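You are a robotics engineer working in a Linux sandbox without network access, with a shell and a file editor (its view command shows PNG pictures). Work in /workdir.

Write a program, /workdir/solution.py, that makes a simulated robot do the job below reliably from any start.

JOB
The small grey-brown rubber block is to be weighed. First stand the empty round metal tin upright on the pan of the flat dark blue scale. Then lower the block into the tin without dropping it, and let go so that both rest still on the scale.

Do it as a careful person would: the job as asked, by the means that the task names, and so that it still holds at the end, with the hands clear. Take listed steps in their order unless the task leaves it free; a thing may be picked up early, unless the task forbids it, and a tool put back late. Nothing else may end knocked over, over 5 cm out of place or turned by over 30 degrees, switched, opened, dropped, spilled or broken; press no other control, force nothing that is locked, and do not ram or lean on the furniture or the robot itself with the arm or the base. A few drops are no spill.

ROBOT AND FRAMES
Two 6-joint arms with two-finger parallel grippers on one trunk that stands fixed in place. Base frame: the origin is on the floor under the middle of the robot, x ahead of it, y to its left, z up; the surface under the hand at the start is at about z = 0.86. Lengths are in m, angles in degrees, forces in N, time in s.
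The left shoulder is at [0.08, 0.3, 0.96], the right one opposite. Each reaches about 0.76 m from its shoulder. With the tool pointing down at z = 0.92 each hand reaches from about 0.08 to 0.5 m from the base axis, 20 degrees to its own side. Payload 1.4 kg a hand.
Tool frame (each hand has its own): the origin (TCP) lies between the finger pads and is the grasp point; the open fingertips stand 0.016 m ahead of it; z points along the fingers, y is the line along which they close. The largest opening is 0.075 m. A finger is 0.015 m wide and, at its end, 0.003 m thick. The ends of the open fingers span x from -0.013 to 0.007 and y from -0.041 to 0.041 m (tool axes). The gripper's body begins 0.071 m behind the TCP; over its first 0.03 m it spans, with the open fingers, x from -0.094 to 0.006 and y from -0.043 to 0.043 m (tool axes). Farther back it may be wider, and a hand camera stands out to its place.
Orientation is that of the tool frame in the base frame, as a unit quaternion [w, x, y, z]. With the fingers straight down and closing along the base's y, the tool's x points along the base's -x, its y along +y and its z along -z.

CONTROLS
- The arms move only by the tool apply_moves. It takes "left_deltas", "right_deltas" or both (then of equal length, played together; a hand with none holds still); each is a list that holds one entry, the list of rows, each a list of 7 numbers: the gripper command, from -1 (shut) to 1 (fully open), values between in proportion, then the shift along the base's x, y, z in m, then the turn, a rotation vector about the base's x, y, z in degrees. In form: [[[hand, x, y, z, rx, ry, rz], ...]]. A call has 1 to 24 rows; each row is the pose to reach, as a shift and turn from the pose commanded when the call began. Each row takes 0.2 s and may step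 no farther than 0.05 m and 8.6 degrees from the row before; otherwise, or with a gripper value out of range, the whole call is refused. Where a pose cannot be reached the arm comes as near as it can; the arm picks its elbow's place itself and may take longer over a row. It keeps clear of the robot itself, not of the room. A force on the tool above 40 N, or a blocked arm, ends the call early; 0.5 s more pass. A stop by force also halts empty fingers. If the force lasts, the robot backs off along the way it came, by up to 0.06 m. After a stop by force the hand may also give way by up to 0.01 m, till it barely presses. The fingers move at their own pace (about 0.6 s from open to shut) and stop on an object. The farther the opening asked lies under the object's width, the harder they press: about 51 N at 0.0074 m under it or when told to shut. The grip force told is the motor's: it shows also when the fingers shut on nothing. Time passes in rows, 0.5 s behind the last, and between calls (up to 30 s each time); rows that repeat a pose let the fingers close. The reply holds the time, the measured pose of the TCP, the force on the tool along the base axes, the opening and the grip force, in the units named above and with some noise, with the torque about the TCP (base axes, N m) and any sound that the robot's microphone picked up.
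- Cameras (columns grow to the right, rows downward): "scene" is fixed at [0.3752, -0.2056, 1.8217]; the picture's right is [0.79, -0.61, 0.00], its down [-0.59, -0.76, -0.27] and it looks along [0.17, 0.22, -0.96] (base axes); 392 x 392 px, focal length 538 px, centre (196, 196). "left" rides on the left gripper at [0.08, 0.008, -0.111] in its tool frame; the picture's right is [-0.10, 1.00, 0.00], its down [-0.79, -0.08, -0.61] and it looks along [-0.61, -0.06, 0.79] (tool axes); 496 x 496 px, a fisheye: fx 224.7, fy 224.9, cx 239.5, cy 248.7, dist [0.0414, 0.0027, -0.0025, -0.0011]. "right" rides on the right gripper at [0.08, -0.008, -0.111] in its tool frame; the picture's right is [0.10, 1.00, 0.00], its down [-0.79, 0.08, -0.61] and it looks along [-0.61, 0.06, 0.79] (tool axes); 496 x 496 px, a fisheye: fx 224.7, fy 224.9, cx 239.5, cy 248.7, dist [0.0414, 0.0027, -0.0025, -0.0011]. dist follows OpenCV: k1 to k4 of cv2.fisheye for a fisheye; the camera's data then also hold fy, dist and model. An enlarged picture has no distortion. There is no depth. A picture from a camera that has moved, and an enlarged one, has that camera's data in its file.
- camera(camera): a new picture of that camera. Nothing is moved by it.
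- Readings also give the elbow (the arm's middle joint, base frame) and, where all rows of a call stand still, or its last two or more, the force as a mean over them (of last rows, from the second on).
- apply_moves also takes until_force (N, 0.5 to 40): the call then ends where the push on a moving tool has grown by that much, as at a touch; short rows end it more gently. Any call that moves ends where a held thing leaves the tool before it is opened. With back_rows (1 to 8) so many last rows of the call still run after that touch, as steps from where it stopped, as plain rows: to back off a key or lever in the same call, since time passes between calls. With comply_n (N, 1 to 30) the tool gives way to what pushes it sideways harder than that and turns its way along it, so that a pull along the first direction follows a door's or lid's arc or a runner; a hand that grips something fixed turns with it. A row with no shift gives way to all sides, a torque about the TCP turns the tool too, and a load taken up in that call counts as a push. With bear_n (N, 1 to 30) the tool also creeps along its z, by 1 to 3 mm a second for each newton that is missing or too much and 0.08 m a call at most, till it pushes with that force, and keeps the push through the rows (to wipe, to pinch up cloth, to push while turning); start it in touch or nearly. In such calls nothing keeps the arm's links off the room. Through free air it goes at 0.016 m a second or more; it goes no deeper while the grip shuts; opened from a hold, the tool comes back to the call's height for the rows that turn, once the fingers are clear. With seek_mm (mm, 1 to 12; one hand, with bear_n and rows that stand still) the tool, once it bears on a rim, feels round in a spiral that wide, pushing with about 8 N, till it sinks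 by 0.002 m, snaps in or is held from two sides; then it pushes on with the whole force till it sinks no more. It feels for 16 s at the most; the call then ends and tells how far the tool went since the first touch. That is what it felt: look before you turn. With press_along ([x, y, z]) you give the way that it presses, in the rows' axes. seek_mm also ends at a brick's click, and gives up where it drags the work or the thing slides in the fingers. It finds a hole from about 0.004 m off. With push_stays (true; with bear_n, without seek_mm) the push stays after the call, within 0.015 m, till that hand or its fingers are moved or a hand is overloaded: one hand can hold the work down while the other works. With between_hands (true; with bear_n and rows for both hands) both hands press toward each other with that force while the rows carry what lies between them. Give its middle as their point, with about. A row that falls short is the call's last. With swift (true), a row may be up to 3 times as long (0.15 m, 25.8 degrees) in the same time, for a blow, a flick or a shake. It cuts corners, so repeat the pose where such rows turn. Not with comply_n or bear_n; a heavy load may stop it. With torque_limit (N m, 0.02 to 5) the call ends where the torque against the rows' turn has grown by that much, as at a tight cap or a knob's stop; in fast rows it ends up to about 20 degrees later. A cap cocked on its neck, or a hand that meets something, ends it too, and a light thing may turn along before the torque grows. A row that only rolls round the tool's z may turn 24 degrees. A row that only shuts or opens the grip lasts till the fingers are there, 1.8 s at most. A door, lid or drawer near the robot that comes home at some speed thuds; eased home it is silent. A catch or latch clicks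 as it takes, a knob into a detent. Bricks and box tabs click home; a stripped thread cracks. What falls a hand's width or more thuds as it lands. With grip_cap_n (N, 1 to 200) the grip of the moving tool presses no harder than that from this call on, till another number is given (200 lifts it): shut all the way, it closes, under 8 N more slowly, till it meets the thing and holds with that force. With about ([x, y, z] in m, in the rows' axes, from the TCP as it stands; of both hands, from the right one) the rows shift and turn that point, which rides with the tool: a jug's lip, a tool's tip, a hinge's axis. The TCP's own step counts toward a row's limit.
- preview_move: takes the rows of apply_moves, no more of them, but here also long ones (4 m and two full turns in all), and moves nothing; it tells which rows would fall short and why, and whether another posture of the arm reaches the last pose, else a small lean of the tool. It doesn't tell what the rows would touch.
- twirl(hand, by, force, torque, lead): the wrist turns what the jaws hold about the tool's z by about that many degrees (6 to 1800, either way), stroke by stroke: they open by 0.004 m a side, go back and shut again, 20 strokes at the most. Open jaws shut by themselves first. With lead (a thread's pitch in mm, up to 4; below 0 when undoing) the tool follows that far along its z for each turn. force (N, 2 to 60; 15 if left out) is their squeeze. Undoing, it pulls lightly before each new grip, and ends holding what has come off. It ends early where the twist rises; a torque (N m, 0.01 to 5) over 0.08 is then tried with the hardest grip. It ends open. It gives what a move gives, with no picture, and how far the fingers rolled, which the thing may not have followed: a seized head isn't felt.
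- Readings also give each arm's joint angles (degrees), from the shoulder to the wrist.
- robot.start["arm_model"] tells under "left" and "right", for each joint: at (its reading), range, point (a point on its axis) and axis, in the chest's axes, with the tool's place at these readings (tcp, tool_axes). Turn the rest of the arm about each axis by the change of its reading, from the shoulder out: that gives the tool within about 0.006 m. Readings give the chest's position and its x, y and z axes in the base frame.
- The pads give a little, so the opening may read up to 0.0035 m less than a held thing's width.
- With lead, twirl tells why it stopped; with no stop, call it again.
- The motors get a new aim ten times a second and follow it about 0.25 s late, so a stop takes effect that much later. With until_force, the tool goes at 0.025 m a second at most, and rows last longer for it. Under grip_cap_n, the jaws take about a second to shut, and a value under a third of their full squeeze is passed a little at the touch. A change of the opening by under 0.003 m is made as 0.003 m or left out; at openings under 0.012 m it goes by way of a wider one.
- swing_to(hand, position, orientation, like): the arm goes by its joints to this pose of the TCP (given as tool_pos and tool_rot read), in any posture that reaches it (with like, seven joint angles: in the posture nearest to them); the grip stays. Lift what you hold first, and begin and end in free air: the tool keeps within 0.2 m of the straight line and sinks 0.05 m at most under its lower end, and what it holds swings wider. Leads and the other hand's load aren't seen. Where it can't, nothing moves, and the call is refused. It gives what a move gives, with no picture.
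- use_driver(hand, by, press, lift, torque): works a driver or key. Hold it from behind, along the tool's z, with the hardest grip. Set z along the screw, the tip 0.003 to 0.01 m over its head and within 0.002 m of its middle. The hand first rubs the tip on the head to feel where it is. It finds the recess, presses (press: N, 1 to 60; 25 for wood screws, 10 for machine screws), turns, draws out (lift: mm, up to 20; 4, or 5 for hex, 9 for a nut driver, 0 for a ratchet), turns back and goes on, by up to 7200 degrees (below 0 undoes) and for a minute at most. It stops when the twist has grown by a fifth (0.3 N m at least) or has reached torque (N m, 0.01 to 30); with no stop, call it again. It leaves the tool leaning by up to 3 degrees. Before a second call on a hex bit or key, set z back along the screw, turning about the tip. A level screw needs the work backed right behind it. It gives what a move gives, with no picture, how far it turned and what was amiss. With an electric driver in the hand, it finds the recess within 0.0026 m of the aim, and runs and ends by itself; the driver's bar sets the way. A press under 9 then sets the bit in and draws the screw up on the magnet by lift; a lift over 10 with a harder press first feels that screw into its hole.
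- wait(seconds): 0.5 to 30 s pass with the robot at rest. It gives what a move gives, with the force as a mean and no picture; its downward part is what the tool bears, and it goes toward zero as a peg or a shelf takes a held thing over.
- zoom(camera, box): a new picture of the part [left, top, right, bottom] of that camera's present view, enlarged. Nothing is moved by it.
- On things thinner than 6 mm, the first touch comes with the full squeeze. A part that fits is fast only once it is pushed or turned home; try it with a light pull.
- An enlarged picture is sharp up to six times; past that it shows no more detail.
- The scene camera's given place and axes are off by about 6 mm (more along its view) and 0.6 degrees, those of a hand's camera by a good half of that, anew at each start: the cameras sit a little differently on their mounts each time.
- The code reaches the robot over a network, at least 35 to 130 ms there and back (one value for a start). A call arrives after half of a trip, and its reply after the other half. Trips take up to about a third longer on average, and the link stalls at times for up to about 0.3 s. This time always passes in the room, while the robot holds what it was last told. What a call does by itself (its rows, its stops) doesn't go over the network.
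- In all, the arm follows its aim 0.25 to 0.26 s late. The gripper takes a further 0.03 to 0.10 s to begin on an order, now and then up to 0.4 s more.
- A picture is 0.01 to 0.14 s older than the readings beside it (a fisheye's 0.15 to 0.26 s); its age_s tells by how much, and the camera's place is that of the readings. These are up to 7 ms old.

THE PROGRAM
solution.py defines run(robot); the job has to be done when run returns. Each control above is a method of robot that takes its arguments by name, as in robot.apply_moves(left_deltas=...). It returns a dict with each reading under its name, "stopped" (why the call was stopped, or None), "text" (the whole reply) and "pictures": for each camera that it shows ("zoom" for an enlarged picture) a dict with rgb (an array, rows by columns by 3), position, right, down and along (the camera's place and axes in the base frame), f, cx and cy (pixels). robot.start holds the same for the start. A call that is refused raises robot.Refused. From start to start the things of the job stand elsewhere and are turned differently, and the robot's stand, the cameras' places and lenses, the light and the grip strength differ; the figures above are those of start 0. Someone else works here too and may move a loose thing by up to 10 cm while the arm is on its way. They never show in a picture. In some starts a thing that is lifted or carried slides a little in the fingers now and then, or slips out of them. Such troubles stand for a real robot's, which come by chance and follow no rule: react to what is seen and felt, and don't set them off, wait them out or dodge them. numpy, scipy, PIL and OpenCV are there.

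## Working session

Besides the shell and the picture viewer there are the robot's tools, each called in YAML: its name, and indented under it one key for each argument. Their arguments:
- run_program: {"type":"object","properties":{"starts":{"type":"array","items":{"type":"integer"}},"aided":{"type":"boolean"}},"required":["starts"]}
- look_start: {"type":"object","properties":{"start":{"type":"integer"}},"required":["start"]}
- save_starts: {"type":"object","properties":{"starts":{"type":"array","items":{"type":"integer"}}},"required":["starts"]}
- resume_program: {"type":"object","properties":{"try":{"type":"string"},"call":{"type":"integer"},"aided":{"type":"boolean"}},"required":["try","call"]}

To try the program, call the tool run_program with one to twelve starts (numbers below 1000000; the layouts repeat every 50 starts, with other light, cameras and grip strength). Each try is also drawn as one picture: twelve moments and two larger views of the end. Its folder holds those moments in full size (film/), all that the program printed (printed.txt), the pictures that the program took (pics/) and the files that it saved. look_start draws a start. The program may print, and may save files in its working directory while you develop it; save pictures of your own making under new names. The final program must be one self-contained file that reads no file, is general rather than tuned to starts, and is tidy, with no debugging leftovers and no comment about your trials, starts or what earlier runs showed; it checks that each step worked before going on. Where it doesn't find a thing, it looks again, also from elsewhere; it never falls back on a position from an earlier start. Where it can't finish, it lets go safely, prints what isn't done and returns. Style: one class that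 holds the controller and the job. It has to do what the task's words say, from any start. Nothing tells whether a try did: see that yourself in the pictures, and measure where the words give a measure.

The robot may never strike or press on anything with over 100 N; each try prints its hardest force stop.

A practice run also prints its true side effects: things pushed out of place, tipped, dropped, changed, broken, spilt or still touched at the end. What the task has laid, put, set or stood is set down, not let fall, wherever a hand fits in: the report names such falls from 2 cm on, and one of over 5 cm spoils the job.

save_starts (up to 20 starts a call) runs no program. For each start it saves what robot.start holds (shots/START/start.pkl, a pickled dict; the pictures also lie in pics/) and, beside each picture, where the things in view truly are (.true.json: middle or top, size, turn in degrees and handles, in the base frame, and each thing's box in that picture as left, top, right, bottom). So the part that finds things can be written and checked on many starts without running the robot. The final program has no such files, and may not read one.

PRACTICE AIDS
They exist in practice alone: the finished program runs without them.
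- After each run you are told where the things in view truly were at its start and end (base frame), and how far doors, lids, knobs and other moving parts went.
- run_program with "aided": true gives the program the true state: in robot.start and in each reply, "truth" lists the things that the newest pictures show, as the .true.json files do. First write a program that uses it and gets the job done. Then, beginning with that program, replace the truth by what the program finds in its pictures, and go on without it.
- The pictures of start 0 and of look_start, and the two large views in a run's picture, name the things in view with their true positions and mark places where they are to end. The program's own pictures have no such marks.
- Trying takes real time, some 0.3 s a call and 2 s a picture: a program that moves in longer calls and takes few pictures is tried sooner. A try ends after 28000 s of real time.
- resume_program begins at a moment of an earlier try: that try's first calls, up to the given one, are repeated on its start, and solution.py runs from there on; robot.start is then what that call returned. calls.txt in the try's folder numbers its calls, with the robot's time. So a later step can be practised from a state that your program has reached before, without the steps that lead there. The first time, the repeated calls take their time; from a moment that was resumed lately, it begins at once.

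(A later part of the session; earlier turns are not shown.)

View /workdir/v.png

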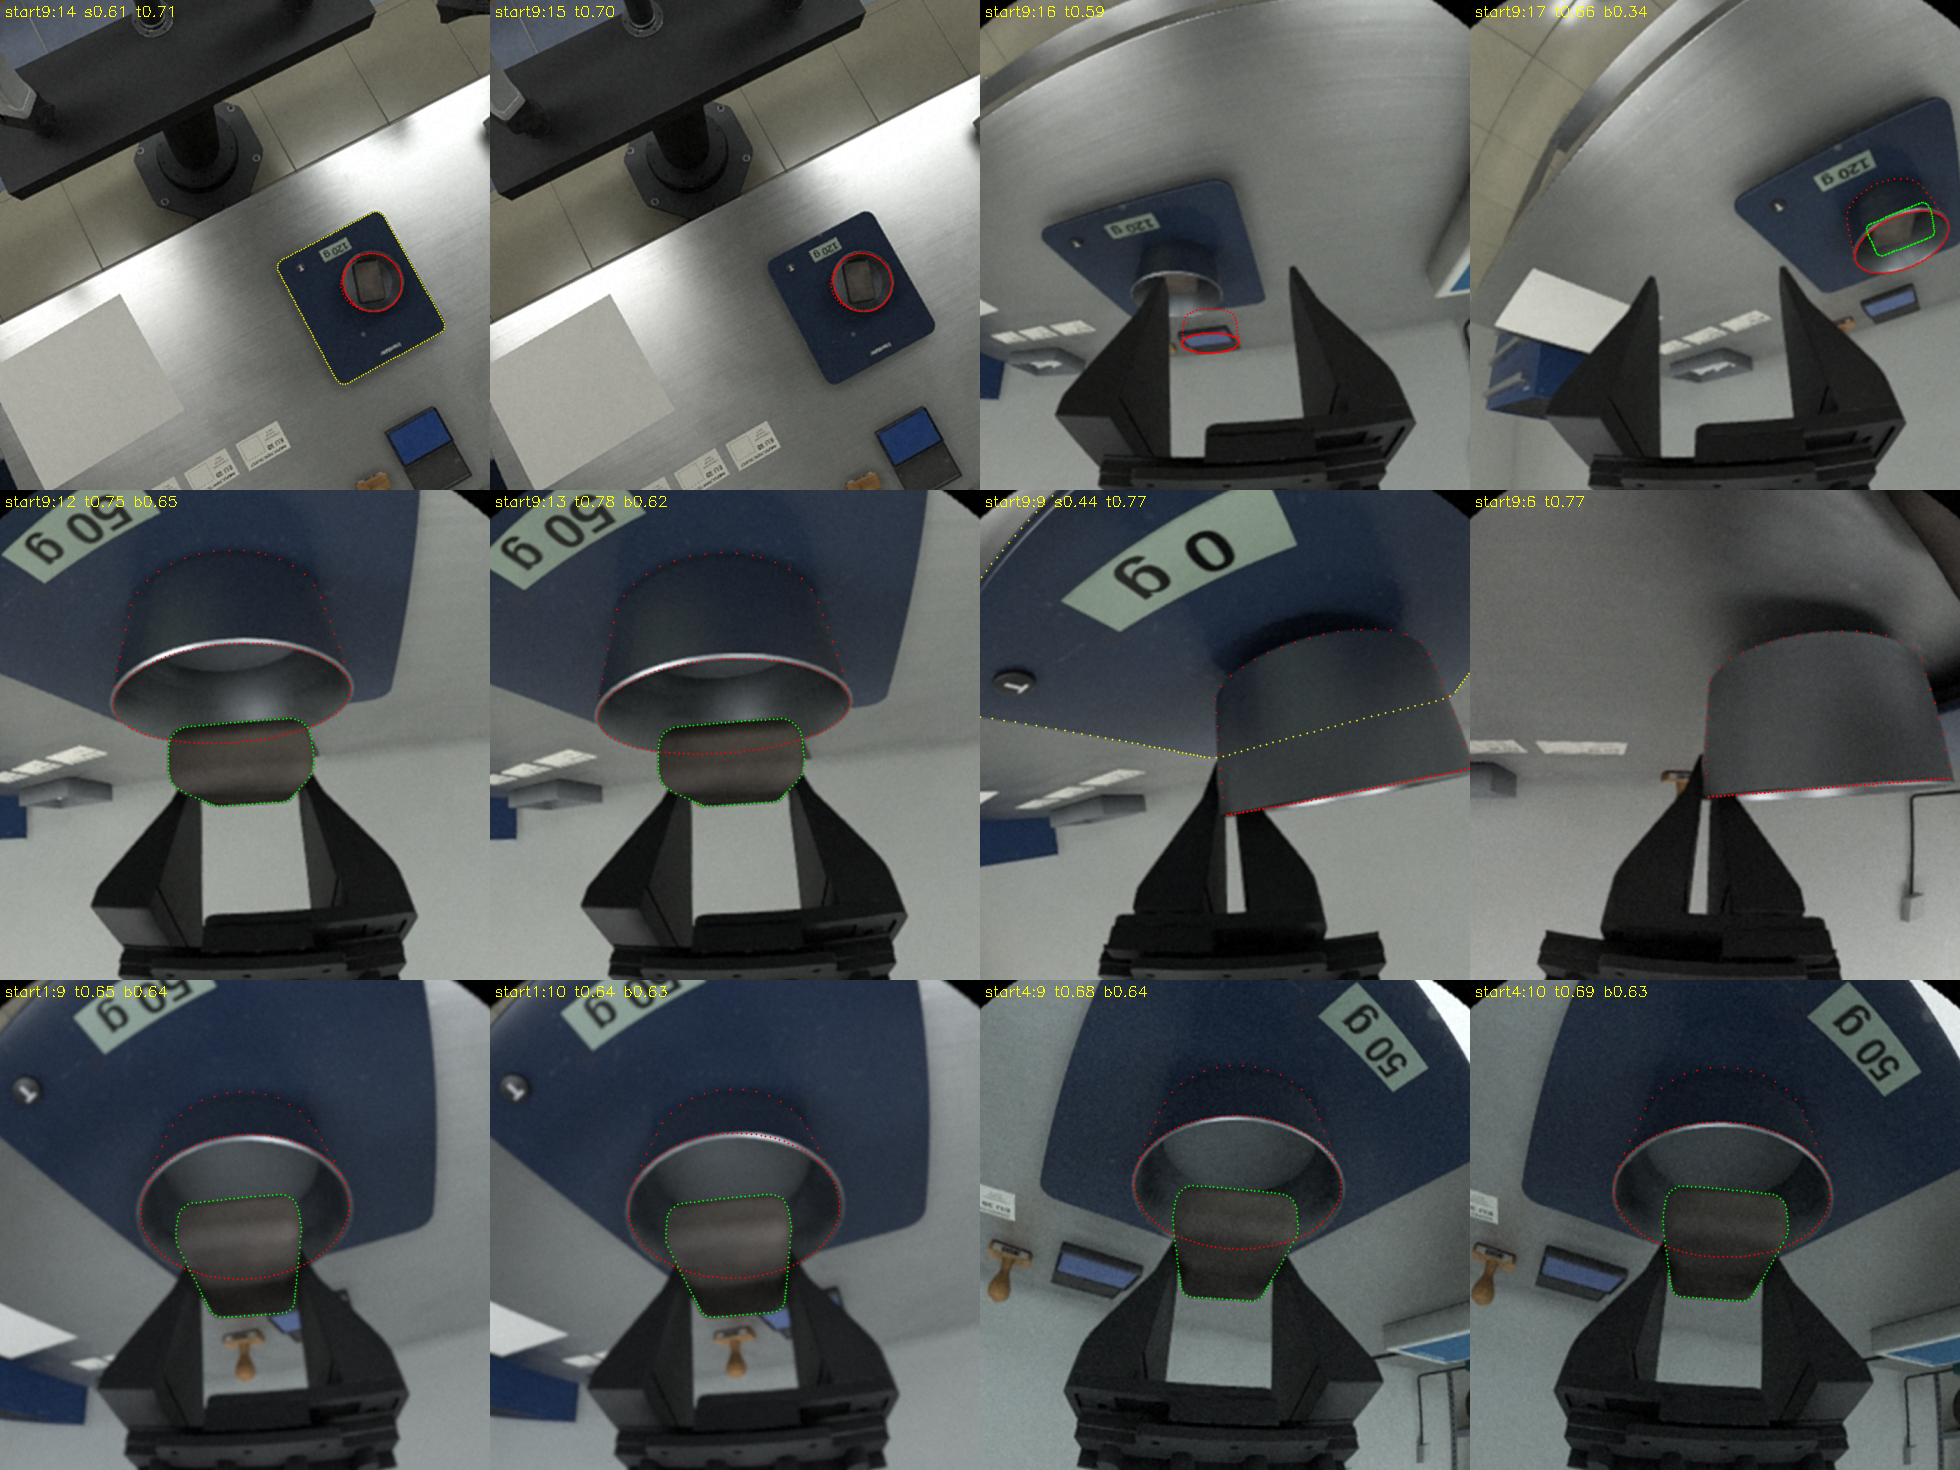

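```bash
cd /workdir && ls && wc -l src/*.py dev/*.py && cat build.sh && cat src/a_geom.py src/b_vision.py
```

```text
build.sh
dev
m0.png
m1.png
m2.png
mont.py
old
pics
runs
shots
solution.py
src
start0
v.png
v2.png
  155 src/a_geom.py
  292 src/b_vision.py
   77 src/c_arm.py
  137 src/d_plan.py
  361 src/e_ctl.py
   37 dev/base.py
   38 dev/cal.py
   21 dev/col.py
   15 dev/dbg.py
   60 dev/debug.py
   22 dev/exp1.py
   33 dev/exp2.py
   36 dev/exp_common.py
   47 dev/fing.py
   20 dev/g1.py
   15 dev/lib.py
   10 dev/reach.py
    9 dev/sheet.py
   17 dev/show.py
   22 dev/t_hand.py
   21 dev/t_model.py
   18 dev/t_plan.py
   14 dev/t_scene.py
   37 dev/vis0.py
 1514 total
#!/bin/bash
cd /workdir
python - "$@" <<'PY'
import sys,glob
s='\n\n\n'.join(open(f).read().strip('\n') for f in sorted(glob.glob('src/*.py')))+'\n'
for f in sys.argv[1:]: s+=open(f).read()
open('solution.py','w').write(s); compile(s,'solution.py','exec')
PY
"""Weigh the rubber block: stand the tin on the scale's pan, then lower the block into it.

Poses are 4 x 4 matrices in the base frame; most helpers also take stacks of them.
A thing's own frame has its origin in the middle of its foot and z upward.
"""
from types import SimpleNamespace

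import cv2
import numpy as np
from scipy.ndimage import maximum_filter1d, uniform_filter1d
from scipy.optimize import linprog
from scipy.spatial import ConvexHull
from scipy.spatial.transform import Rotation

ARMS = ("left", "right")
BENCH = 0.86
TIN_FLOOR = 0.004
PAN_MIDDLE, PAN_SIZE = np.array([0.018, 0.0]), np.array([0.19, 0.216])
DISPLAY_MIDDLE = np.array([-0.1, 0.0])
FULL_OPENING = 0.075
FINGER_TIP = 0.016


# ---------------------------------------------------------------- geometry

def unit(v):
    return v / np.maximum(np.linalg.norm(v, axis=-1, keepdims=True), 1e-12)


def shift(x=0.0, y=0.0, z=0.0):
    place = np.stack(np.broadcast_arrays(x, y, z), -1)
    pose = np.tile(np.eye(4), place.shape[:-1] + (1, 1))
    pose[..., :3, 3] = place
    return pose


def turn(axis, degrees):
    """A turn about the axis 0, 1 or 2."""
    angle, i, j = np.radians(degrees), (axis + 1) % 3, (axis + 2) % 3
    pose = np.tile(np.eye(4), np.shape(angle) + (1, 1))
    pose[..., i, i] = pose[..., j, j] = np.cos(angle)
    pose[..., j, i], pose[..., i, j] = np.sin(angle), -np.sin(angle)
    return pose


def nudged(pose, twist):
    """The pose shifted by twist[:3] and turned about its own origin by twist[3:] (radians)."""
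    out = pose.copy()
    out[:3, :3] = Rotation.from_rotvec(twist[3:]).as_matrix() @ pose[:3, :3]
    out[:3, 3] += twist[:3]
    return out


def twist_between(start, end):
    spin = Rotation.from_matrix(end[:3, :3] @ start[:3, :3].T).as_rotvec()
    return np.r_[end[:3, 3] - start[:3, 3], spin]


def carried(pose, points):
    return points @ np.swapaxes(pose[..., :3, :3], -1, -2) + pose[..., None, :3, 3]


def yaw_of(pose):
    return np.degrees(np.arctan2(pose[..., 1, 0], pose[..., 0, 0]))


def lean_of(pose):
    return np.degrees(np.arccos(np.clip(pose[2, 2], -1, 1)))


def hand_axes(tilt, lean=0.0):
    """Fingers down, then tilted forward about their closing line, then leant to the left."""
    return turn(0, lean) @ turn(1, 180 - np.asarray(tilt, float))


def lifted(pose, height):
    return shift(z=height) @ pose


# ---------------------------------------------------------------- shapes

def slab(name, size, corner, layers):
    """A shape with round corners; layers lists (height, inset) along its side."""
    arc = np.radians(np.linspace(0, 90, 13))
    surface = [[sx * (size[0] / 2 - corner + (corner - inset) * np.cos(a)),
                sy * (size[1] / 2 - corner + (corner - inset) * np.sin(a)), z]
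               for sx in (1, -1) for sy in (1, -1) for z, inset in layers for a in arc]
    return SimpleNamespace(name=name, size=np.array(size), corner=corner, surface=np.array(surface))


def rubber(width, height, radius=0.007):
    low = [(radius * (1 - np.sin(a)), radius * (1 - np.cos(a))) for a in np.radians(np.linspace(0, 90, 5))]
    return slab("block", [0.078, width, height], radius, low + [(height - z, inset) for z, inset in low])


SCALE = slab("scale", [0.27, 0.24, 0.022], 0.018, [(0.018, 0.001), (0.022, 0.001)])
TIN = slab("tin", [0.11, 0.11, 0.05], 0.055, [(0.0, 0.005), (0.05, 0.0)])
TIN_TAPER = 5.5
BLOCK, BLOCK_ON_EDGE = rubber(0.052, 0.022), rubber(0.022, 0.052)
FINGERS = SimpleNamespace(name="fingers")

# A finger's outline as its hand's camera sees it: tool x, distance from the pad's face, tool z.
FINGER = np.array([[-26.6, 0, -15], [-19.9, 0, -4], [-13.7, 0, 4], [-6.6, 0, 12], [6.6, -0.6, 12],
                   [7, 2.2, 12], [4.3, 6.6, 0], [4.3, 8.9, -12], [4.3, 14.1, -24], [4.3, 18.2, -34]]) / 1000
FINGER_ROOT = np.array([[7, 0, -60], [7, 30, -50], [-94, 0, -45], [-94, 30, -45], [-60, 0, -35]]) / 1000


def finger_points(points, opening, side):
    return (points + [0, opening / 2, 0]) * [1, side, 1]


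def hand_balls(opening):
    """Balls (tool x, y, z and radius) that stand for a hand; the first four are the fingers' ends."""
    finger = np.array([[0, 2, 12, 3], [-4, 3, 0, 5], [-10, 5, -15, 9], [-20, 10, -35, 16], [-70, 10, -52, 20]]) / 1000
    body = np.array([[0, 35, -80, 28], [0, -35, -80, 28], [-70, 35, -85, 28], [-70, -35, -85, 28],
                     [90, 0, -118, 22], [45, 0, -130, 15], [-44, 0, -166, 45]]) / 1000
    fingers = [(ball + [0, opening / 2, 0, 0]) * [1, side, 1, 1] for ball in finger for side in (1, -1)]
    return np.vstack([fingers, body])


def gap(thing, points, level=False):
    """How far points lie outside a thing or, with level, outside its outline as seen from above."""
    shape, local = thing.shape, (points - thing.pose[:3, 3]) @ thing.pose[:3, :3]
    beyond = np.abs(local[..., :2]) - shape.size[:2] / 2 + shape.corner
    aside = np.linalg.norm(np.maximum(beyond, 0), axis=-1) + np.minimum(beyond.max(-1), 0) - shape.corner
    if level:
        return aside
    above = local[..., 2] - shape.size[2]
    return np.hypot(np.maximum(aside, 0), np.maximum(above, 0)) + np.minimum(np.maximum(aside, above), 0)


def others(things, *names):
    return [thing for name, thing in things.items() if name not in names]


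def middle_of(thing):
    return carried(thing.pose, np.array([[0, 0, thing.shape.size[2] / 2]]))[0]


def resting(shape, pose, things):
    """The pose that a level thing takes there: on the bench, on the scale, across its edge or in the tin."""
    tin, scale = things.get("tin"), things.get("scale")
    pose = lifted(pose, BENCH - pose[2, 3])
    if shape is SCALE or scale is None:
        return pose
    if shape.name == "block" and tin and gap(tin, pose[:3, 3], level=True) < -0.02:
        return lifted(pose, tin.pose[2, 3] + TIN_FLOOR - BENCH)
    if gap(scale, pose[:3, 3], level=True) < 0:
        return lifted(pose, SCALE.size[2])
    foot = shape.surface[shape.surface[:, 2] == 0]
    ground = SCALE.size[2] * (gap(scale, carried(pose, foot), level=True) < -0.003)
    if not ground.any():
        return pose
    x, y, z = linprog([0, 0, 1], -np.c_[foot[:, :2], np.ones(len(foot))], -ground, bounds=(-1, 1)).x
    return pose @ nudged(shift(z=z), np.r_[0, 0, 0, np.arctan(y), -np.arctan(x), 0])
# ---------------------------------------------------------------- pictures

DIRECTIONS = 16
LIES = {"scale": [SCALE], "tin": [TIN], "block": [BLOCK, BLOCK_ON_EDGE]}
LEAST_MATCH = {"scale": 0.3, "tin": 0.5, "block": 0.38}
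LEAST_CLOSE_MATCH = {"scale": 0.3, "tin": 0.5, "block": 0.42}
TINTS = {"scale": (-1.0, -0.15), "tin": (-0.25, 0.04), "block": (0.02, 0.35)}


def redness(rgb):
    """Log of red over blue: its differences don't depend on exposure or colour cast."""
    return np.log((rgb[..., 0] + 12) / (rgb[..., 2] + 12))


def make_view(picture):
    pose = np.eye(4)
    axes = np.transpose([picture["right"], picture["down"], picture["along"]])
    pose[:3, :3], pose[:3, 3] = Rotation.from_matrix(axes).as_matrix(), picture["position"]
    rgb = picture["rgb"].astype(np.float32)
    view = SimpleNamespace(pose=pose, rgb=rgb, edges={},
                           focal=np.array([picture["f"], picture.get("fy", picture["f"])]),
                           centre=np.array([picture["cx"], picture["cy"]]) - 0.5,
                           dist=picture["dist"] if picture.get("model") == "fisheye" else None)
    view.free = np.zeros(rgb.shape[:2], np.uint8)
    view.free[3:-3, 3:-3] = 1
    if view.dist is not None:
        lit = cv2.GaussianBlur(rgb.max(2), (0, 0), 2) > 12
        rows, columns = np.indices(rgb.shape[:2])
        inner = np.hypot(columns - view.centre[0], rows - view.centre[1]) < 0.45 * len(rgb)
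        view.free &= cv2.erode((lit | inner).astype(np.uint8), np.ones((13, 13), np.uint8))
    return view


def project(view, points):
    local = (points - view.pose[:3, 3]) @ view.pose[:3, :3]
    if view.dist is None:
        return view.centre + view.focal * local[..., :2] / np.maximum(local[..., 2:], 1e-3)
    aside = np.maximum(np.hypot(local[..., 0], local[..., 1]), 1e-9)
    angle = np.arctan2(aside, local[..., 2])
    bent = np.minimum(angle, 1.7)
    bent = angle * (1 + sum(k * bent ** (2 * i + 2) for i, k in enumerate(view.dist)))
    return view.centre + view.focal * local[..., :2] * (bent / aside)[..., None]


def sample(image, pixels):
    grid = np.atleast_3d(pixels if pixels.ndim == 3 else pixels[None]).astype(np.float32)
    values = cv2.remap(image, grid[..., 0], grid[..., 1], cv2.INTER_LINEAR)
    return values if pixels.ndim == 3 else values[0]


def cover(view, points, margin=3):
    """A mask of the pixels that the convex body through these points hides."""
    mask = np.zeros_like(view.free)
    border = silhouette(points, view.pose[:3, 3], 60)[0]
    polygon = np.clip(project(view, border), -2000, 2000).round().astype(np.int32)
    cv2.fillPoly(mask, [polygon], 1)
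    cv2.polylines(mask, [polygon], True, 1, 2 * margin)
    return mask


def edge_maps(view, kind):
    """For each outward direction, how much each pixel looks like an edge of this kind of thing."""
    if kind not in view.edges:
        level = cv2.GaussianBlur(view.rgb, (0, 0), 7) + 12

        def slopes(mix, blur):
            smooth = cv2.GaussianBlur(view.rgb, (0, 0), blur)
            return [cv2.Sobel(smooth, cv2.CV_32F, i, 1 - i, scale=0.125) / level @ np.float32(mix) for i in (1, 0)]

        def soft(value, half):
            value = np.maximum(value, 0)
            return value / (value + half)

        (bx, by), (rx, ry) = slopes([0.3, 0.4, 0.3], 0.7), slopes([1, 0, -1], 1.3)
        maps = []
        for angle in np.arange(DIRECTIONS) * 2 * np.pi / DIRECTIONS:
            c, s = float(np.cos(angle)), float(np.sin(angle))
            step, askew = c * bx + s * by, 0.6 * np.abs(c * by - s * bx) + 0.004
            tint = c * rx + s * ry
            tint = np.sign(tint) * np.maximum(np.abs(tint) - 0.5 * np.abs(c * ry - s * rx), 0)
            if kind == "scale":
                maps.append(soft(tint - 0.005, 0.04))
            elif kind == "block":
                by_tint = soft(-tint - 0.002, 0.012) * (0.5 + 0.7 * soft(np.abs(step) - askew, 0.03))
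                maps.append(np.maximum(by_tint, soft(step - askew - 0.03, 0.2)))
            elif kind == "tin":
                maps.append(soft(np.abs(step) - askew, 0.025))
            else:
                maps.append(soft(step - askew, 0.08))
        view.edges[kind] = np.array(maps)
    return view.edges[kind]


def widened(maps, radius):
    kernel = cv2.getStructuringElement(cv2.MORPH_ELLIPSE, (2 * radius + 1,) * 2)
    return np.array([cv2.GaussianBlur(cv2.dilate(m, kernel), (0, 0), 0.7 * radius) for m in maps])


def direction_index(normals):
    angle = np.arctan2(normals[:, 1], normals[:, 0])
    return np.round(angle * DIRECTIONS / (2 * np.pi)).astype(int) % DIRECTIONS


def spaced(line, eye, count):
    """Points and tangents along a line, evenly spaced as seen from the eye."""
    run = np.r_[0, np.cumsum(np.linalg.norm(np.diff(unit(line - eye), axis=0), axis=1))]
    marks = (np.arange(count) + 0.5) / count * run[-1]
    before, after = (np.stack([np.interp(marks + d * run[-1], run, axis) for axis in line.T], 1)
                     for d in (-1e-3, 1e-3))
    return (before + after) / 2, unit(after - before)


def silhouette(points, eye, count):
    """The outline of a convex body, running clockwise in the picture."""
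    rays = unit(points - eye)
    hull = ConvexHull(np.vstack([rays, np.zeros(3)]), qhull_options="QJ")
    border = np.setdiff1d(hull.simplices[(hull.simplices == len(rays)).any(1)], len(rays))
    ahead = unit(rays[border].mean(0))
    right = unit(np.cross(ahead, [0.3, 0.5, 0.1]))
    order = border[np.argsort(np.arctan2(rays[border] @ np.cross(ahead, right), rays[border] @ right))]
    return spaced(points[np.r_[order, order[0]]], eye, count)


def contour(shape, eye):
    """Edge points and tangents of a shape, in its own frame, for an eye in that frame."""
    if shape is FINGERS:
        parts = [spaced(finger_points(FINGER, FULL_OPENING, side)[::side], eye, 50) for side in (1, -1)]
        return tuple(np.vstack(part) for part in zip(*parts))
    points, tangents = silhouette(shape.surface, eye, 200 if shape is SCALE else 100)
    if shape is TIN:
        angle = np.linspace(2 * np.pi, 0, 97)
        rim = np.c_[(TIN.corner - 0.0006) * np.c_[np.cos(angle), np.sin(angle)], np.full(97, TIN.size[2])]
        rim_points, rim_tangents = spaced(rim, eye, 120)
        wall = points[:, 2] < TIN.size[2] - 0.004
        points, tangents = np.vstack([rim_points, points[wall][::2]]), np.vstack([rim_tangents, tangents[wall][::2]])
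    return points, tangents


def drawn(view, shape, pose, modes):
    """A thing's edge in the picture: pixels, outward normals and their motion under each mode."""
    points, tangents = contour(shape, carried(np.linalg.inv(pose), view.pose[None, :3, 3])[0])
    points = carried(pose, points)
    pixels = project(view, points)
    along = unit(project(view, points + 1e-4 * tangents @ pose[:3, :3].T) - pixels)
    motion = np.stack([project(view, points + 1e-2 * (m[:3] + np.cross(m[3:], points - pose[:3, 3]))) - pixels
                       for m in modes], -1) / 1e-2
    return pixels, np.c_[along[:, 1], -along[:, 0]], motion


def looked_up(maps, index, pixels):
    """Bilinear values of maps[index[i]] at pixels[i, ...]."""
    _, height, width = maps.shape
    grid = np.clip(pixels, 0, [width - 1, height - 1])
    grid[..., 1] += index[:, None] * height
    return sample(maps.reshape(-1, width), grid)


def refine(view, shape, guess, modes, amounts, free):
    """Pull a thing's edge onto the nearest edges in the picture."""
    maps = edge_maps(view, shape.name)
    for reach in (6, 5, 4, 3, 2, 2):
        pixels, normals, motion = drawn(view, shape, nudged(guess, amounts @ modes), modes)
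        steps = np.arange(-reach, reach + 0.1, 0.5)
        lines = pixels[:, None] + steps[:, None] * normals[:, None]
        strength = looked_up(maps, direction_index(normals), lines)
        best = steps[(strength * np.exp(-0.5 * (steps / reach) ** 2)).argmax(1)]
        peak = strength ** 4 * (np.abs(steps - best[:, None]) < 1.6)
        offset = peak @ steps / (peak.sum(1) + 1e-12)
        shown = sample(free, pixels) > 0
        found = shown * peak.max(1) ** 0.25
        slope = np.einsum("nd,ndk->nk", normals, motion)
        change = np.zeros(len(modes))
        for _ in range(5):
            weight = 0.5 * found / (1 + ((offset - slope @ change) / (0.35 * reach)) ** 2)
            firmness = slope.T @ (slope * weight[:, None]) + np.eye(len(modes))
            change = np.linalg.solve(firmness, slope.T @ (weight * offset) - amounts)
        amounts = amounts + change
    match = (found * np.exp(-0.5 * (offset - slope @ change) ** 2)).sum() / max(shown.sum(), 0.3 * len(shown))
    return SimpleNamespace(shape=shape, pose=nudged(guess, amounts @ modes), match=match, shown=shown.mean(),
                           surprise=np.linalg.norm(amounts))


def fit(view, shape, guess, modes, hidden=0):
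    """Find a thing near a guess. Each mode is a twist by which the guess may well be off."""
    modes = np.asarray(modes, float)
    free = view.free * (1 - hidden)
    pixels, normals, motion = drawn(view, shape, guess, modes)
    index = direction_index(normals)
    spread = np.median(np.linalg.norm(motion, axis=(1, 2)))
    rng = np.random.default_rng(0)
    trials = np.vstack([np.zeros(len(modes)), 1.4 * rng.standard_normal((3000, len(modes)))])
    for radius in (int(np.clip(spread / 4, 2, 7)), 2, 1):
        maps = np.where(free, widened(edge_maps(view, shape.name), radius), np.float32(0.2))
        score = looked_up(maps, index, pixels[:, None] + np.swapaxes(motion @ trials.T, 1, 2)).mean(0)
        score -= 0.002 * (trials ** 2).sum(1)
        leaders = trials[np.argsort(-score)[:60]]
        scatter = np.minimum(0.5, 1.2 * radius / np.maximum(np.abs(motion).max(1).mean(0), 1e-6))
        trials = np.repeat(leaders, 40, 0) + scatter * rng.standard_normal((2400, len(modes)))
    starts = [np.zeros(len(modes))]
    for leader in leaders:
        if len(starts) < 5 and all(np.abs(motion @ (leader - s)).mean() > 2 for s in starts):
            starts.append(leader)
    fits = [refine(view, shape, guess, modes, s, free) for s in starts]
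    return max(fits, key=lambda f: f.match - 0.003 * f.surprise ** 2)


def loose(shifts, degrees, axes=np.eye(3), lever=np.zeros(3)):
    """Modes for shifts along and turns about three axes; the lever leads from their pivot to the thing."""
    scales = np.r_[shifts, np.radians(degrees)]
    modes = (scales[:, None] * np.kron(np.eye(2), axes[:3, :3].T))[scales > 0]
    modes[:, :3] += np.cross(modes[:, 3:], lever)
    return modes


def plan_view(view, height, pitch):
    """The work area at one height, redrawn as seen from straight above."""
    x, y = np.meshgrid(np.arange(0.2, 0.95, pitch), np.arange(-0.55, 0.55, pitch))
    pixels = project(view, np.dstack([x, y, np.full(x.shape, height)]))
    free = cv2.erode(sample(view.free, pixels), np.ones((5, 5), np.uint8))
    return SimpleNamespace(x=x, y=y, free=free, rgb=sample(view.rgb, pixels), edges={})


def patch(view, pose, half_size, height):
    """The colours on a level rectangle of a thing."""
    x, y = np.meshgrid(*(np.linspace(-h, h, 15) for h in half_size))
    return sample(view.rgb, project(view, carried(pose, np.c_[x.ravel(), y.ravel(), np.full(x.size, height)])))


def tint(view, thing):
    """How much redder a thing is than most of the work area."""
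    plan = plan_view(view, BENCH, 0.01)
    usual = redness(plan.rgb)[(plan.free > 0) & (plan.x > 0.45)]
    own = redness(patch(view, thing.pose, 0.3 * thing.shape.size[:2], thing.shape.size[2]))
    return np.median(own) - np.percentile(usual, 60)


def candidates(view, shape, count):
    """The likeliest poses of a thing on the bench, by the outline of its top."""
    pitch = 0.004 if shape is SCALE else 0.002
    plan = plan_view(view, BENCH + shape.size[2], pitch)
    maps = widened(edge_maps(plan, shape.name) * plan.free, 1)
    pad = int(shape.size[0] / pitch)
    maps = np.pad(maps, ((0, 0), (pad, pad), (pad, pad)))
    points, tangents = silhouette(shape.surface, np.array([0, 0, 10.0]), 48)
    yaws = {"scale": np.arange(-90, 90, 3), "tin": [0], "block": np.arange(-90, 90, 7.5)}[shape.name]
    height, width = plan.x.shape
    scores = np.zeros((len(yaws), height, width), np.float32)
    for score, yaw in zip(scores, yaws):
        offsets = np.round(carried(turn(2, yaw), points) / pitch).astype(int) + pad
        normals = carried(turn(2, yaw + 90), tangents)
        for (i, j, _), k in zip(offsets, direction_index(normals)):
            score += maps[k, j:j + height, i:i + width]
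    best, poses = scores.max(0), []
    for _ in range(count):
        at = np.unravel_index(best.argmax(), best.shape)
        poses.append(shift(plan.x[at], plan.y[at], BENCH) @ turn(2, yaws[scores[:, at[0], at[1]].argmax()]))
        best[np.hypot(plan.x - plan.x[at], plan.y - plan.y[at]) < 0.02] = 0
    return poses


def search(view, name, things):
    """The best sighting of the scale, the tin or the block anywhere in a view, or None."""
    eye, sightings = view.pose[:3, 3], []
    for shape in LIES[name]:
        for pose in candidates(view, shape, 1 if shape is SCALE else 3):
            top = pose[:3, 3] + [0, 0, shape.size[2]]
            rise = resting(shape, pose, things)[2, 3] - BENCH
            guess = resting(shape, shift(*(eye - top) * rise / (eye[2] - top[2])) @ pose, things)
            lean = 4 if lean_of(guess) > 1 else 0
            seen = fit(view, shape, guess, loose([0.004, 0.004, 0.003], [lean, lean, 3 * (shape is not TIN)]))
            seen.pose[2, 3] = guess[2, 3]
            sightings.append(seen)
    low, high = TINTS[name]
    sightings = [seen for seen in sightings if seen.match > LEAST_MATCH[name] and low < tint(view, seen) < high]
    return max(sightings, key=lambda seen: seen.match, default=None)


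def empty_places(view, name, things, front):
    """Poses with room for this thing on the bare bench, which reaches at least to x = front."""
    pitch = 0.004
    plan = plan_view(view, BENCH, pitch)
    ground = np.dstack([plan.x, plan.y, np.full(plan.x.shape, BENCH)])
    smooth = np.log(cv2.GaussianBlur(plan.rgb, (0, 0), 1) + 12)
    steps = cv2.morphologyEx(smooth, cv2.MORPH_GRADIENT, np.ones((3, 3), np.uint8)).max(2)
    bare = ((steps < 0.12) & (plan.free > 0) | (gap(things[name], ground, level=True) < 0.025)) & (plan.x > front)
    for other in others(things, name):
        bare &= gap(other, ground, level=True) > 0.008
    labels = cv2.connectedComponents(bare.astype(np.uint8), connectivity=4)[1]
    bench = labels == np.bincount(labels[bare], minlength=1).argmax()
    room = cv2.distanceTransform((bench & bare).astype(np.uint8), cv2.DIST_L2, 5) * pitch
    places = ground[::5, ::5][room[::5, ::5] > (0.058 if name == "tin" else 0.046)]
    return shift(*places[(places[:, 0] < 0.66) & (np.abs(places[:, 1]) < 0.22)].T)
```

```bash
cd /workdir && cat src/c_arm.py src/d_plan.py
```

```text
# ---------------------------------------------------------------- arms

SAG = np.array([-0.006, 0.0, -0.013])  # where the soft joints leave the tool, from the aim of the motors


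def make_arm(name, model, chest):
    """An arm's link lengths and limits, and the errors of its readings (none known yet)."""
    point, axis = np.array(model["point"]) + chest, np.array(model["axis"])
    wrist = point[6] + axis[6] * ((point[5] - point[6]) @ axis[6])
    upper, fore = point[3] - point[1], point[4] - point[3]
    bend = np.degrees(np.arccos(unit(upper) @ unit(fore)))
    return SimpleNamespace(
        name=name, side=1 if name == "left" else -1, base=point[0, :2], height=point[1, 2],
        shoulder=np.linalg.norm(point[1, :2] - point[0, :2]),
        upper=np.linalg.norm(upper), fore=np.linalg.norm(fore), neck=np.linalg.norm(wrist - point[4]),
        wrist=(wrist - chest - model["tcp"]) @ np.array(model["tool_axes"]).T,
        straight=model["at"][3] - bend, limits=np.array(model["range"]),
        error=np.eye(4), mount=np.zeros(3), command=None, opening=FULL_OPENING, load=None,
        parked=False, calibrated=False, troubled=False)


def bearing(arm, pose):
    return np.degrees(np.arctan2(pose[..., 1, 3] - arm.base[1], pose[..., 0, 3] - arm.base[0]))


def distance(arm, pose):
    return np.linalg.norm(pose[..., :2, 3] - arm.base, axis=-1)


def corrected(arm, pose, inverse=False):
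    """The true pose for a read one, or the inverse. The error turns with the arm's first joint."""
    swing = turn(2, bearing(arm, pose))[..., :3, :3]
    spin = arm.error[:3, :3].T if inverse else arm.error[:3, :3]
    out = pose.copy()
    out[..., :3, :3] = swing @ spin @ np.swapaxes(swing, -1, -2) @ pose[..., :3, :3]
    out[..., :3, 3] += swing @ arm.error[:3, 3] * (-1 if inverse else 1)
    return out


def slack(arm, pose):
    """How far inside its limits the arm is at a true pose, in m (a degree counts as 2 mm)."""
    pose = corrected(arm, pose, inverse=True)
    wrist = carried(pose, arm.wrist[None])[..., 0, :] - np.r_[arm.base, arm.height]
    axes = turn(2, -np.degrees(np.arctan2(wrist[..., 1], wrist[..., 0])))[..., :3, :3] @ pose[..., :3, :3]
    pitch, yaw = np.arctan2(axes[..., 0, 2], axes[..., 2, 2]) % (2 * np.pi), np.arcsin(axes[..., 1, 2])
    roll = np.arctan2(axes[..., 1, 0], axes[..., 1, 1])
    out = np.hypot(wrist[..., 0], wrist[..., 1]) - SAG[0] - arm.shoulder - arm.neck * np.sin(pitch)
    up = wrist[..., 2] - SAG[2] - arm.neck * np.cos(pitch)
    span = np.hypot(out, up)
    bend = np.arccos(np.clip((span ** 2 - arm.upper ** 2 - arm.fore ** 2) / (2 * arm.upper * arm.fore), -1, 1))
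    raised = np.arctan2(out, up) - np.arctan2(arm.fore * np.sin(bend), arm.upper + arm.fore * np.cos(bend))
    wrist_pitch = np.degrees(pitch - raised - bend) - arm.straight
    spare = np.min([arm.limits[4, 1] - np.abs(wrist_pitch), 75 - np.degrees(np.abs(yaw)),
                    arm.limits[6, 1] - 5 - np.degrees(np.abs(roll))], 0)
    return np.min([arm.upper + arm.fore - span, span - 0.2, 0.002 * spare], 0)


def within_reach(arm, pose, margin=0.004):
    """The pose, drawn in toward the arm's base as far as it takes to reach it."""
    inward = unit(arm.base - pose[:2, 3])
    steps = np.arange(0, 0.15, 0.001)
    poses = shift(steps * inward[0], steps * inward[1]) @ pose
    return poses[np.argmax(np.minimum(slack(arm, poses), margin))]


def arc(arm, start, end, parts):
    """Poses between two, going round the arm's base and never rolling the hand through its back."""
    def polar(pose):
        axes = turn(2, -bearing(arm, pose)) @ pose @ hand_axes(0).T
        return np.r_[bearing(arm, pose), distance(arm, pose), pose[2, 3],
                     Rotation.from_matrix(axes[:3, :3]).as_rotvec()]

    values = polar(start) + np.multiply.outer(parts, polar(end) - polar(start))
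    return np.array([shift(*arm.base) @ turn(2, v[0]) @ nudged(shift(v[1], 0, v[2]) @ hand_axes(0), np.r_[0, 0, 0, v[3:]])
                     for v in values])


# ---------------------------------------------------------------- planning

RELAY_COST = 2.0


def grips(shape):
    """Ways to hold a shape. Each has the tool's pose while holding, and ways to close in on it."""
    ways = []
    if shape is TIN:
        for side in (1, -1):
            for tilt in (20, 30, 38, 45, 50):
                wall = shift(0, -0.0535 * side, 0.041)
                picks = [(wall @ hand_axes(tilt, lean * side), ((lean - TIN_TAPER) / 16) ** 2)
                         for lean in (TIN_TAPER, 14, 22, 30, 38)]
                ways.append(SimpleNamespace(hold=picks[0][0], picks=picks, tilt=tilt, cost=((tilt - 30) / 28) ** 2,
                                            opening=0.044, width=0.004, spins=np.arange(0, 360, 10)))
    else:
        for tilt in (0, 10, 20, 25, 30, 34, 38, 42, 46):
            tips = shift(np.interp(tilt, [0, 20, 30, 38, 46], [-0.01, 0.002, 0.007, 0.012, 0.015]), 0,
                         max(np.interp(tilt, [30, 46], [0.007, 0.009]), shape.size[2] - 0.025))
            hold = tips @ hand_axes(tilt) @ shift(z=-FINGER_TIP)
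            picks = [(shift(y=aside) @ hold, (aside / 0.005) ** 2) for aside in (0, 0.004, -0.004, 0.008, -0.008)]
            ways.append(SimpleNamespace(hold=hold, picks=picks, tilt=tilt, cost=((tilt - 22) / 40) ** 2,
                                        opening=min(FULL_OPENING, shape.size[1] + 0.03), width=shape.size[1],
                                        spins=np.array([0, 180])))
    return ways


def tightness(tilt):
    """The cost of going into the tin with the fingers tilted so."""
    return np.interp(tilt, [-10, 0, 10, 20, 25, 30, 34, 38, 46, 55], [4, 1, 0.3, 0, 0.2, 0.7, 1.5, 2.8, 6, 16])


def clearance(tools, balls, obstacles):
    """The least gap between a hand at these poses and the bench or the obstacles."""
    centres = carried(tools, balls[:, :3])
    gaps = [(centres[..., 4:, 2] - BENCH - balls[4:, 3]).min(-1)]
    return np.min(gaps + [(gap(thing, centres) - balls[:, 3]).min(-1) for thing in obstacles], 0)


def strain(arm, tools, opening, obstacles, rise=0.0):
    """The cost of tool poses that must also be reached so much higher: infinite where they can't be taken."""
    cost = np.full(tools.shape[:-2], np.inf)
    askew = (yaw_of(tools @ hand_axes(0) @ turn(2, 90)) - 90 - bearing(arm, tools) + 180) % 360 - 180
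    likely = (np.abs(askew) < 115) & (distance(arm, tools) < 0.72)
    tools = tools[likely]
    spare = np.minimum(slack(arm, tools), slack(arm, lifted(tools, rise)) + 0.005) if rise else slack(arm, tools)
    room = clearance(tools, hand_balls(opening), obstacles)
    soft = (askew[likely] / 80) ** 2 + 2.5 * np.maximum(1 - spare / 0.03, 0) ** 2 + 2 * np.maximum(1 - room / 0.018, 0) ** 2
    cost[likely] = np.where((spare > 0.002) & (room > 0), soft, np.inf)
    return cost


def best_picks(arm, way, poses, obstacles):
    """For each pose of a thing, the cost, the turn and the tool's pose of the best way to close in on it."""
    grasps = turn(2, way.spins)[:, None] @ np.array([pose for pose, _ in way.picks])
    cost = strain(arm, poses[:, None, None] @ grasps, way.opening, obstacles) + [extra for _, extra in way.picks]
    spin, pick = np.unravel_index(cost.reshape(len(poses), -1).argmin(1), grasps.shape[:2])
    return cost.min((1, 2)) + way.cost, way.spins[spin], grasps[spin, pick]


def best_spins(arm, way, places, spins, obstacles, rise=0.0):
    """For each place, the cost and the pose with which a thing held so is best set down there."""
    cost = strain(arm, places[:, None] @ turn(2, spins) @ way.hold, way.opening, obstacles, rise)
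    return cost.min(1), places @ turn(2, spins[cost.argmin(1)])


def into_tin(arm, way, tins, scale):
    cost, goals = best_spins(arm, way, lifted(tins, TIN_FLOOR), np.arange(0, 360, 5), [scale], TIN.size[2] + 0.004)
    return cost + tightness(way.tilt), goals


def fetches(arms, thing, obstacles, bare):
    """For each arm and grip, what it costs to get a thing into it: at once, or by a stop on the bare bench."""
    options = []
    for arm in arms:
        for way in grips(thing.shape):
            (cost,), (spin,), (grasp,) = best_picks(arm, way, thing.pose[None], obstacles)
            options.append(SimpleNamespace(arm=arm, way=way, spin=spin, grasp=grasp, pick=cost, cost=cost, stop=None))
    if len(bare):
        if thing.shape is not TIN:
            bare = (bare[:, None] @ turn(2, np.arange(0, 180, 15))).reshape(-1, 4, 4)
        able = [option for option in options if np.isfinite(option.pick)] or options[:1]
        legs = [best_spins(option.arm, option.way, bare, option.way.spins, obstacles) for option in able]
        there = np.array([option.pick + cost for option, (cost, _) in zip(able, legs)])
        trip = RELAY_COST + np.linalg.norm(bare[:, :2, 3] - thing.pose[:2, 3], axis=1)
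        for option in options:
            if option.pick > there.min() + RELAY_COST:
                cost = there.min(0) + trip + best_picks(option.arm, option.way, bare, obstacles)[0]
                place = cost.argmin()
                if cost[place] < option.pick:
                    first = there[:, place].argmin()
                    option.cost, option.stop = cost[place], (able[first], legs[first][1][place])
    return options


def pan_places(arms, things, bare):
    """Places for the tin on the pan, and their cost: best near its middle, and in reach with the block."""
    scale, block, half = things["scale"], things["block"], PAN_SIZE / 2 - TIN.corner
    offsets = np.stack(np.meshgrid(*(np.linspace(-h, h, 11) for h in half + 0.003)), -1).reshape(-1, 2)
    places = shift(*carried(scale.pose, np.c_[PAN_MIDDLE + offsets, np.full(len(offsets), SCALE.size[2])]).T)
    cost = (offsets ** 2).sum(1) / 0.035 ** 2 + 2 * (np.abs(offsets) > half - 0.004).sum(1)
    if not is_in_tin(things):
        later = [min(option.cost, 15) + into_tin(option.arm, option.way, places, scale)[0]
                 for option in fetches(arms, block, [scale], bare["block"])]
        cost += np.minimum(np.min(later, 0), 40)
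        cost[gap(block, places[:, :3, 3], level=True) < TIN.corner + 0.005] = np.inf
    return places, cost


def plan_step(name, arms, things, bare):
    """The next pick and placement: to the goal or, where that is too hard at once, to a stop on the way."""
    obstacles = others(things, name, *["block"] * is_in_tin(things))
    options = fetches(arms, things[name], obstacles, bare[name])
    if name == "tin":
        places, place_cost = pan_places(arms, things, bare)
        ends = [best_spins(option.arm, option.way, places, option.way.spins, obstacles) for option in options]
    else:
        tin, place_cost = shift(*things["tin"].pose[:3, 3])[None], 0
        ends = [into_tin(option.arm, option.way, tin, things["scale"]) for option in options]
    total = np.array([option.cost + cost + place_cost for option, (cost, _) in zip(options, ends)])
    if not np.isfinite(total.min()):
        return None
    best, place = np.unravel_index(total.argmin(), total.shape)
    option, goal = options[best].stop or (options[best], ends[best][1][place])
    return SimpleNamespace(name=name, arm=option.arm, way=option.way, spin=option.spin, grasp=option.grasp,
                           goal=goal, final=options[best].stop is None, cost=total.min())


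def is_on_pan(things):
    tin = things["tin"]
    offset = (np.linalg.inv(things["scale"].pose) @ tin.pose)[:2, 3] - PAN_MIDDLE
    return lean_of(tin.pose) < 6 and np.all(np.abs(offset) < PAN_SIZE / 2 - TIN.corner + 0.01)


def is_in_tin(things):
    return bool(gap(things["tin"], middle_of(things["block"]), level=True) < -0.025)
```

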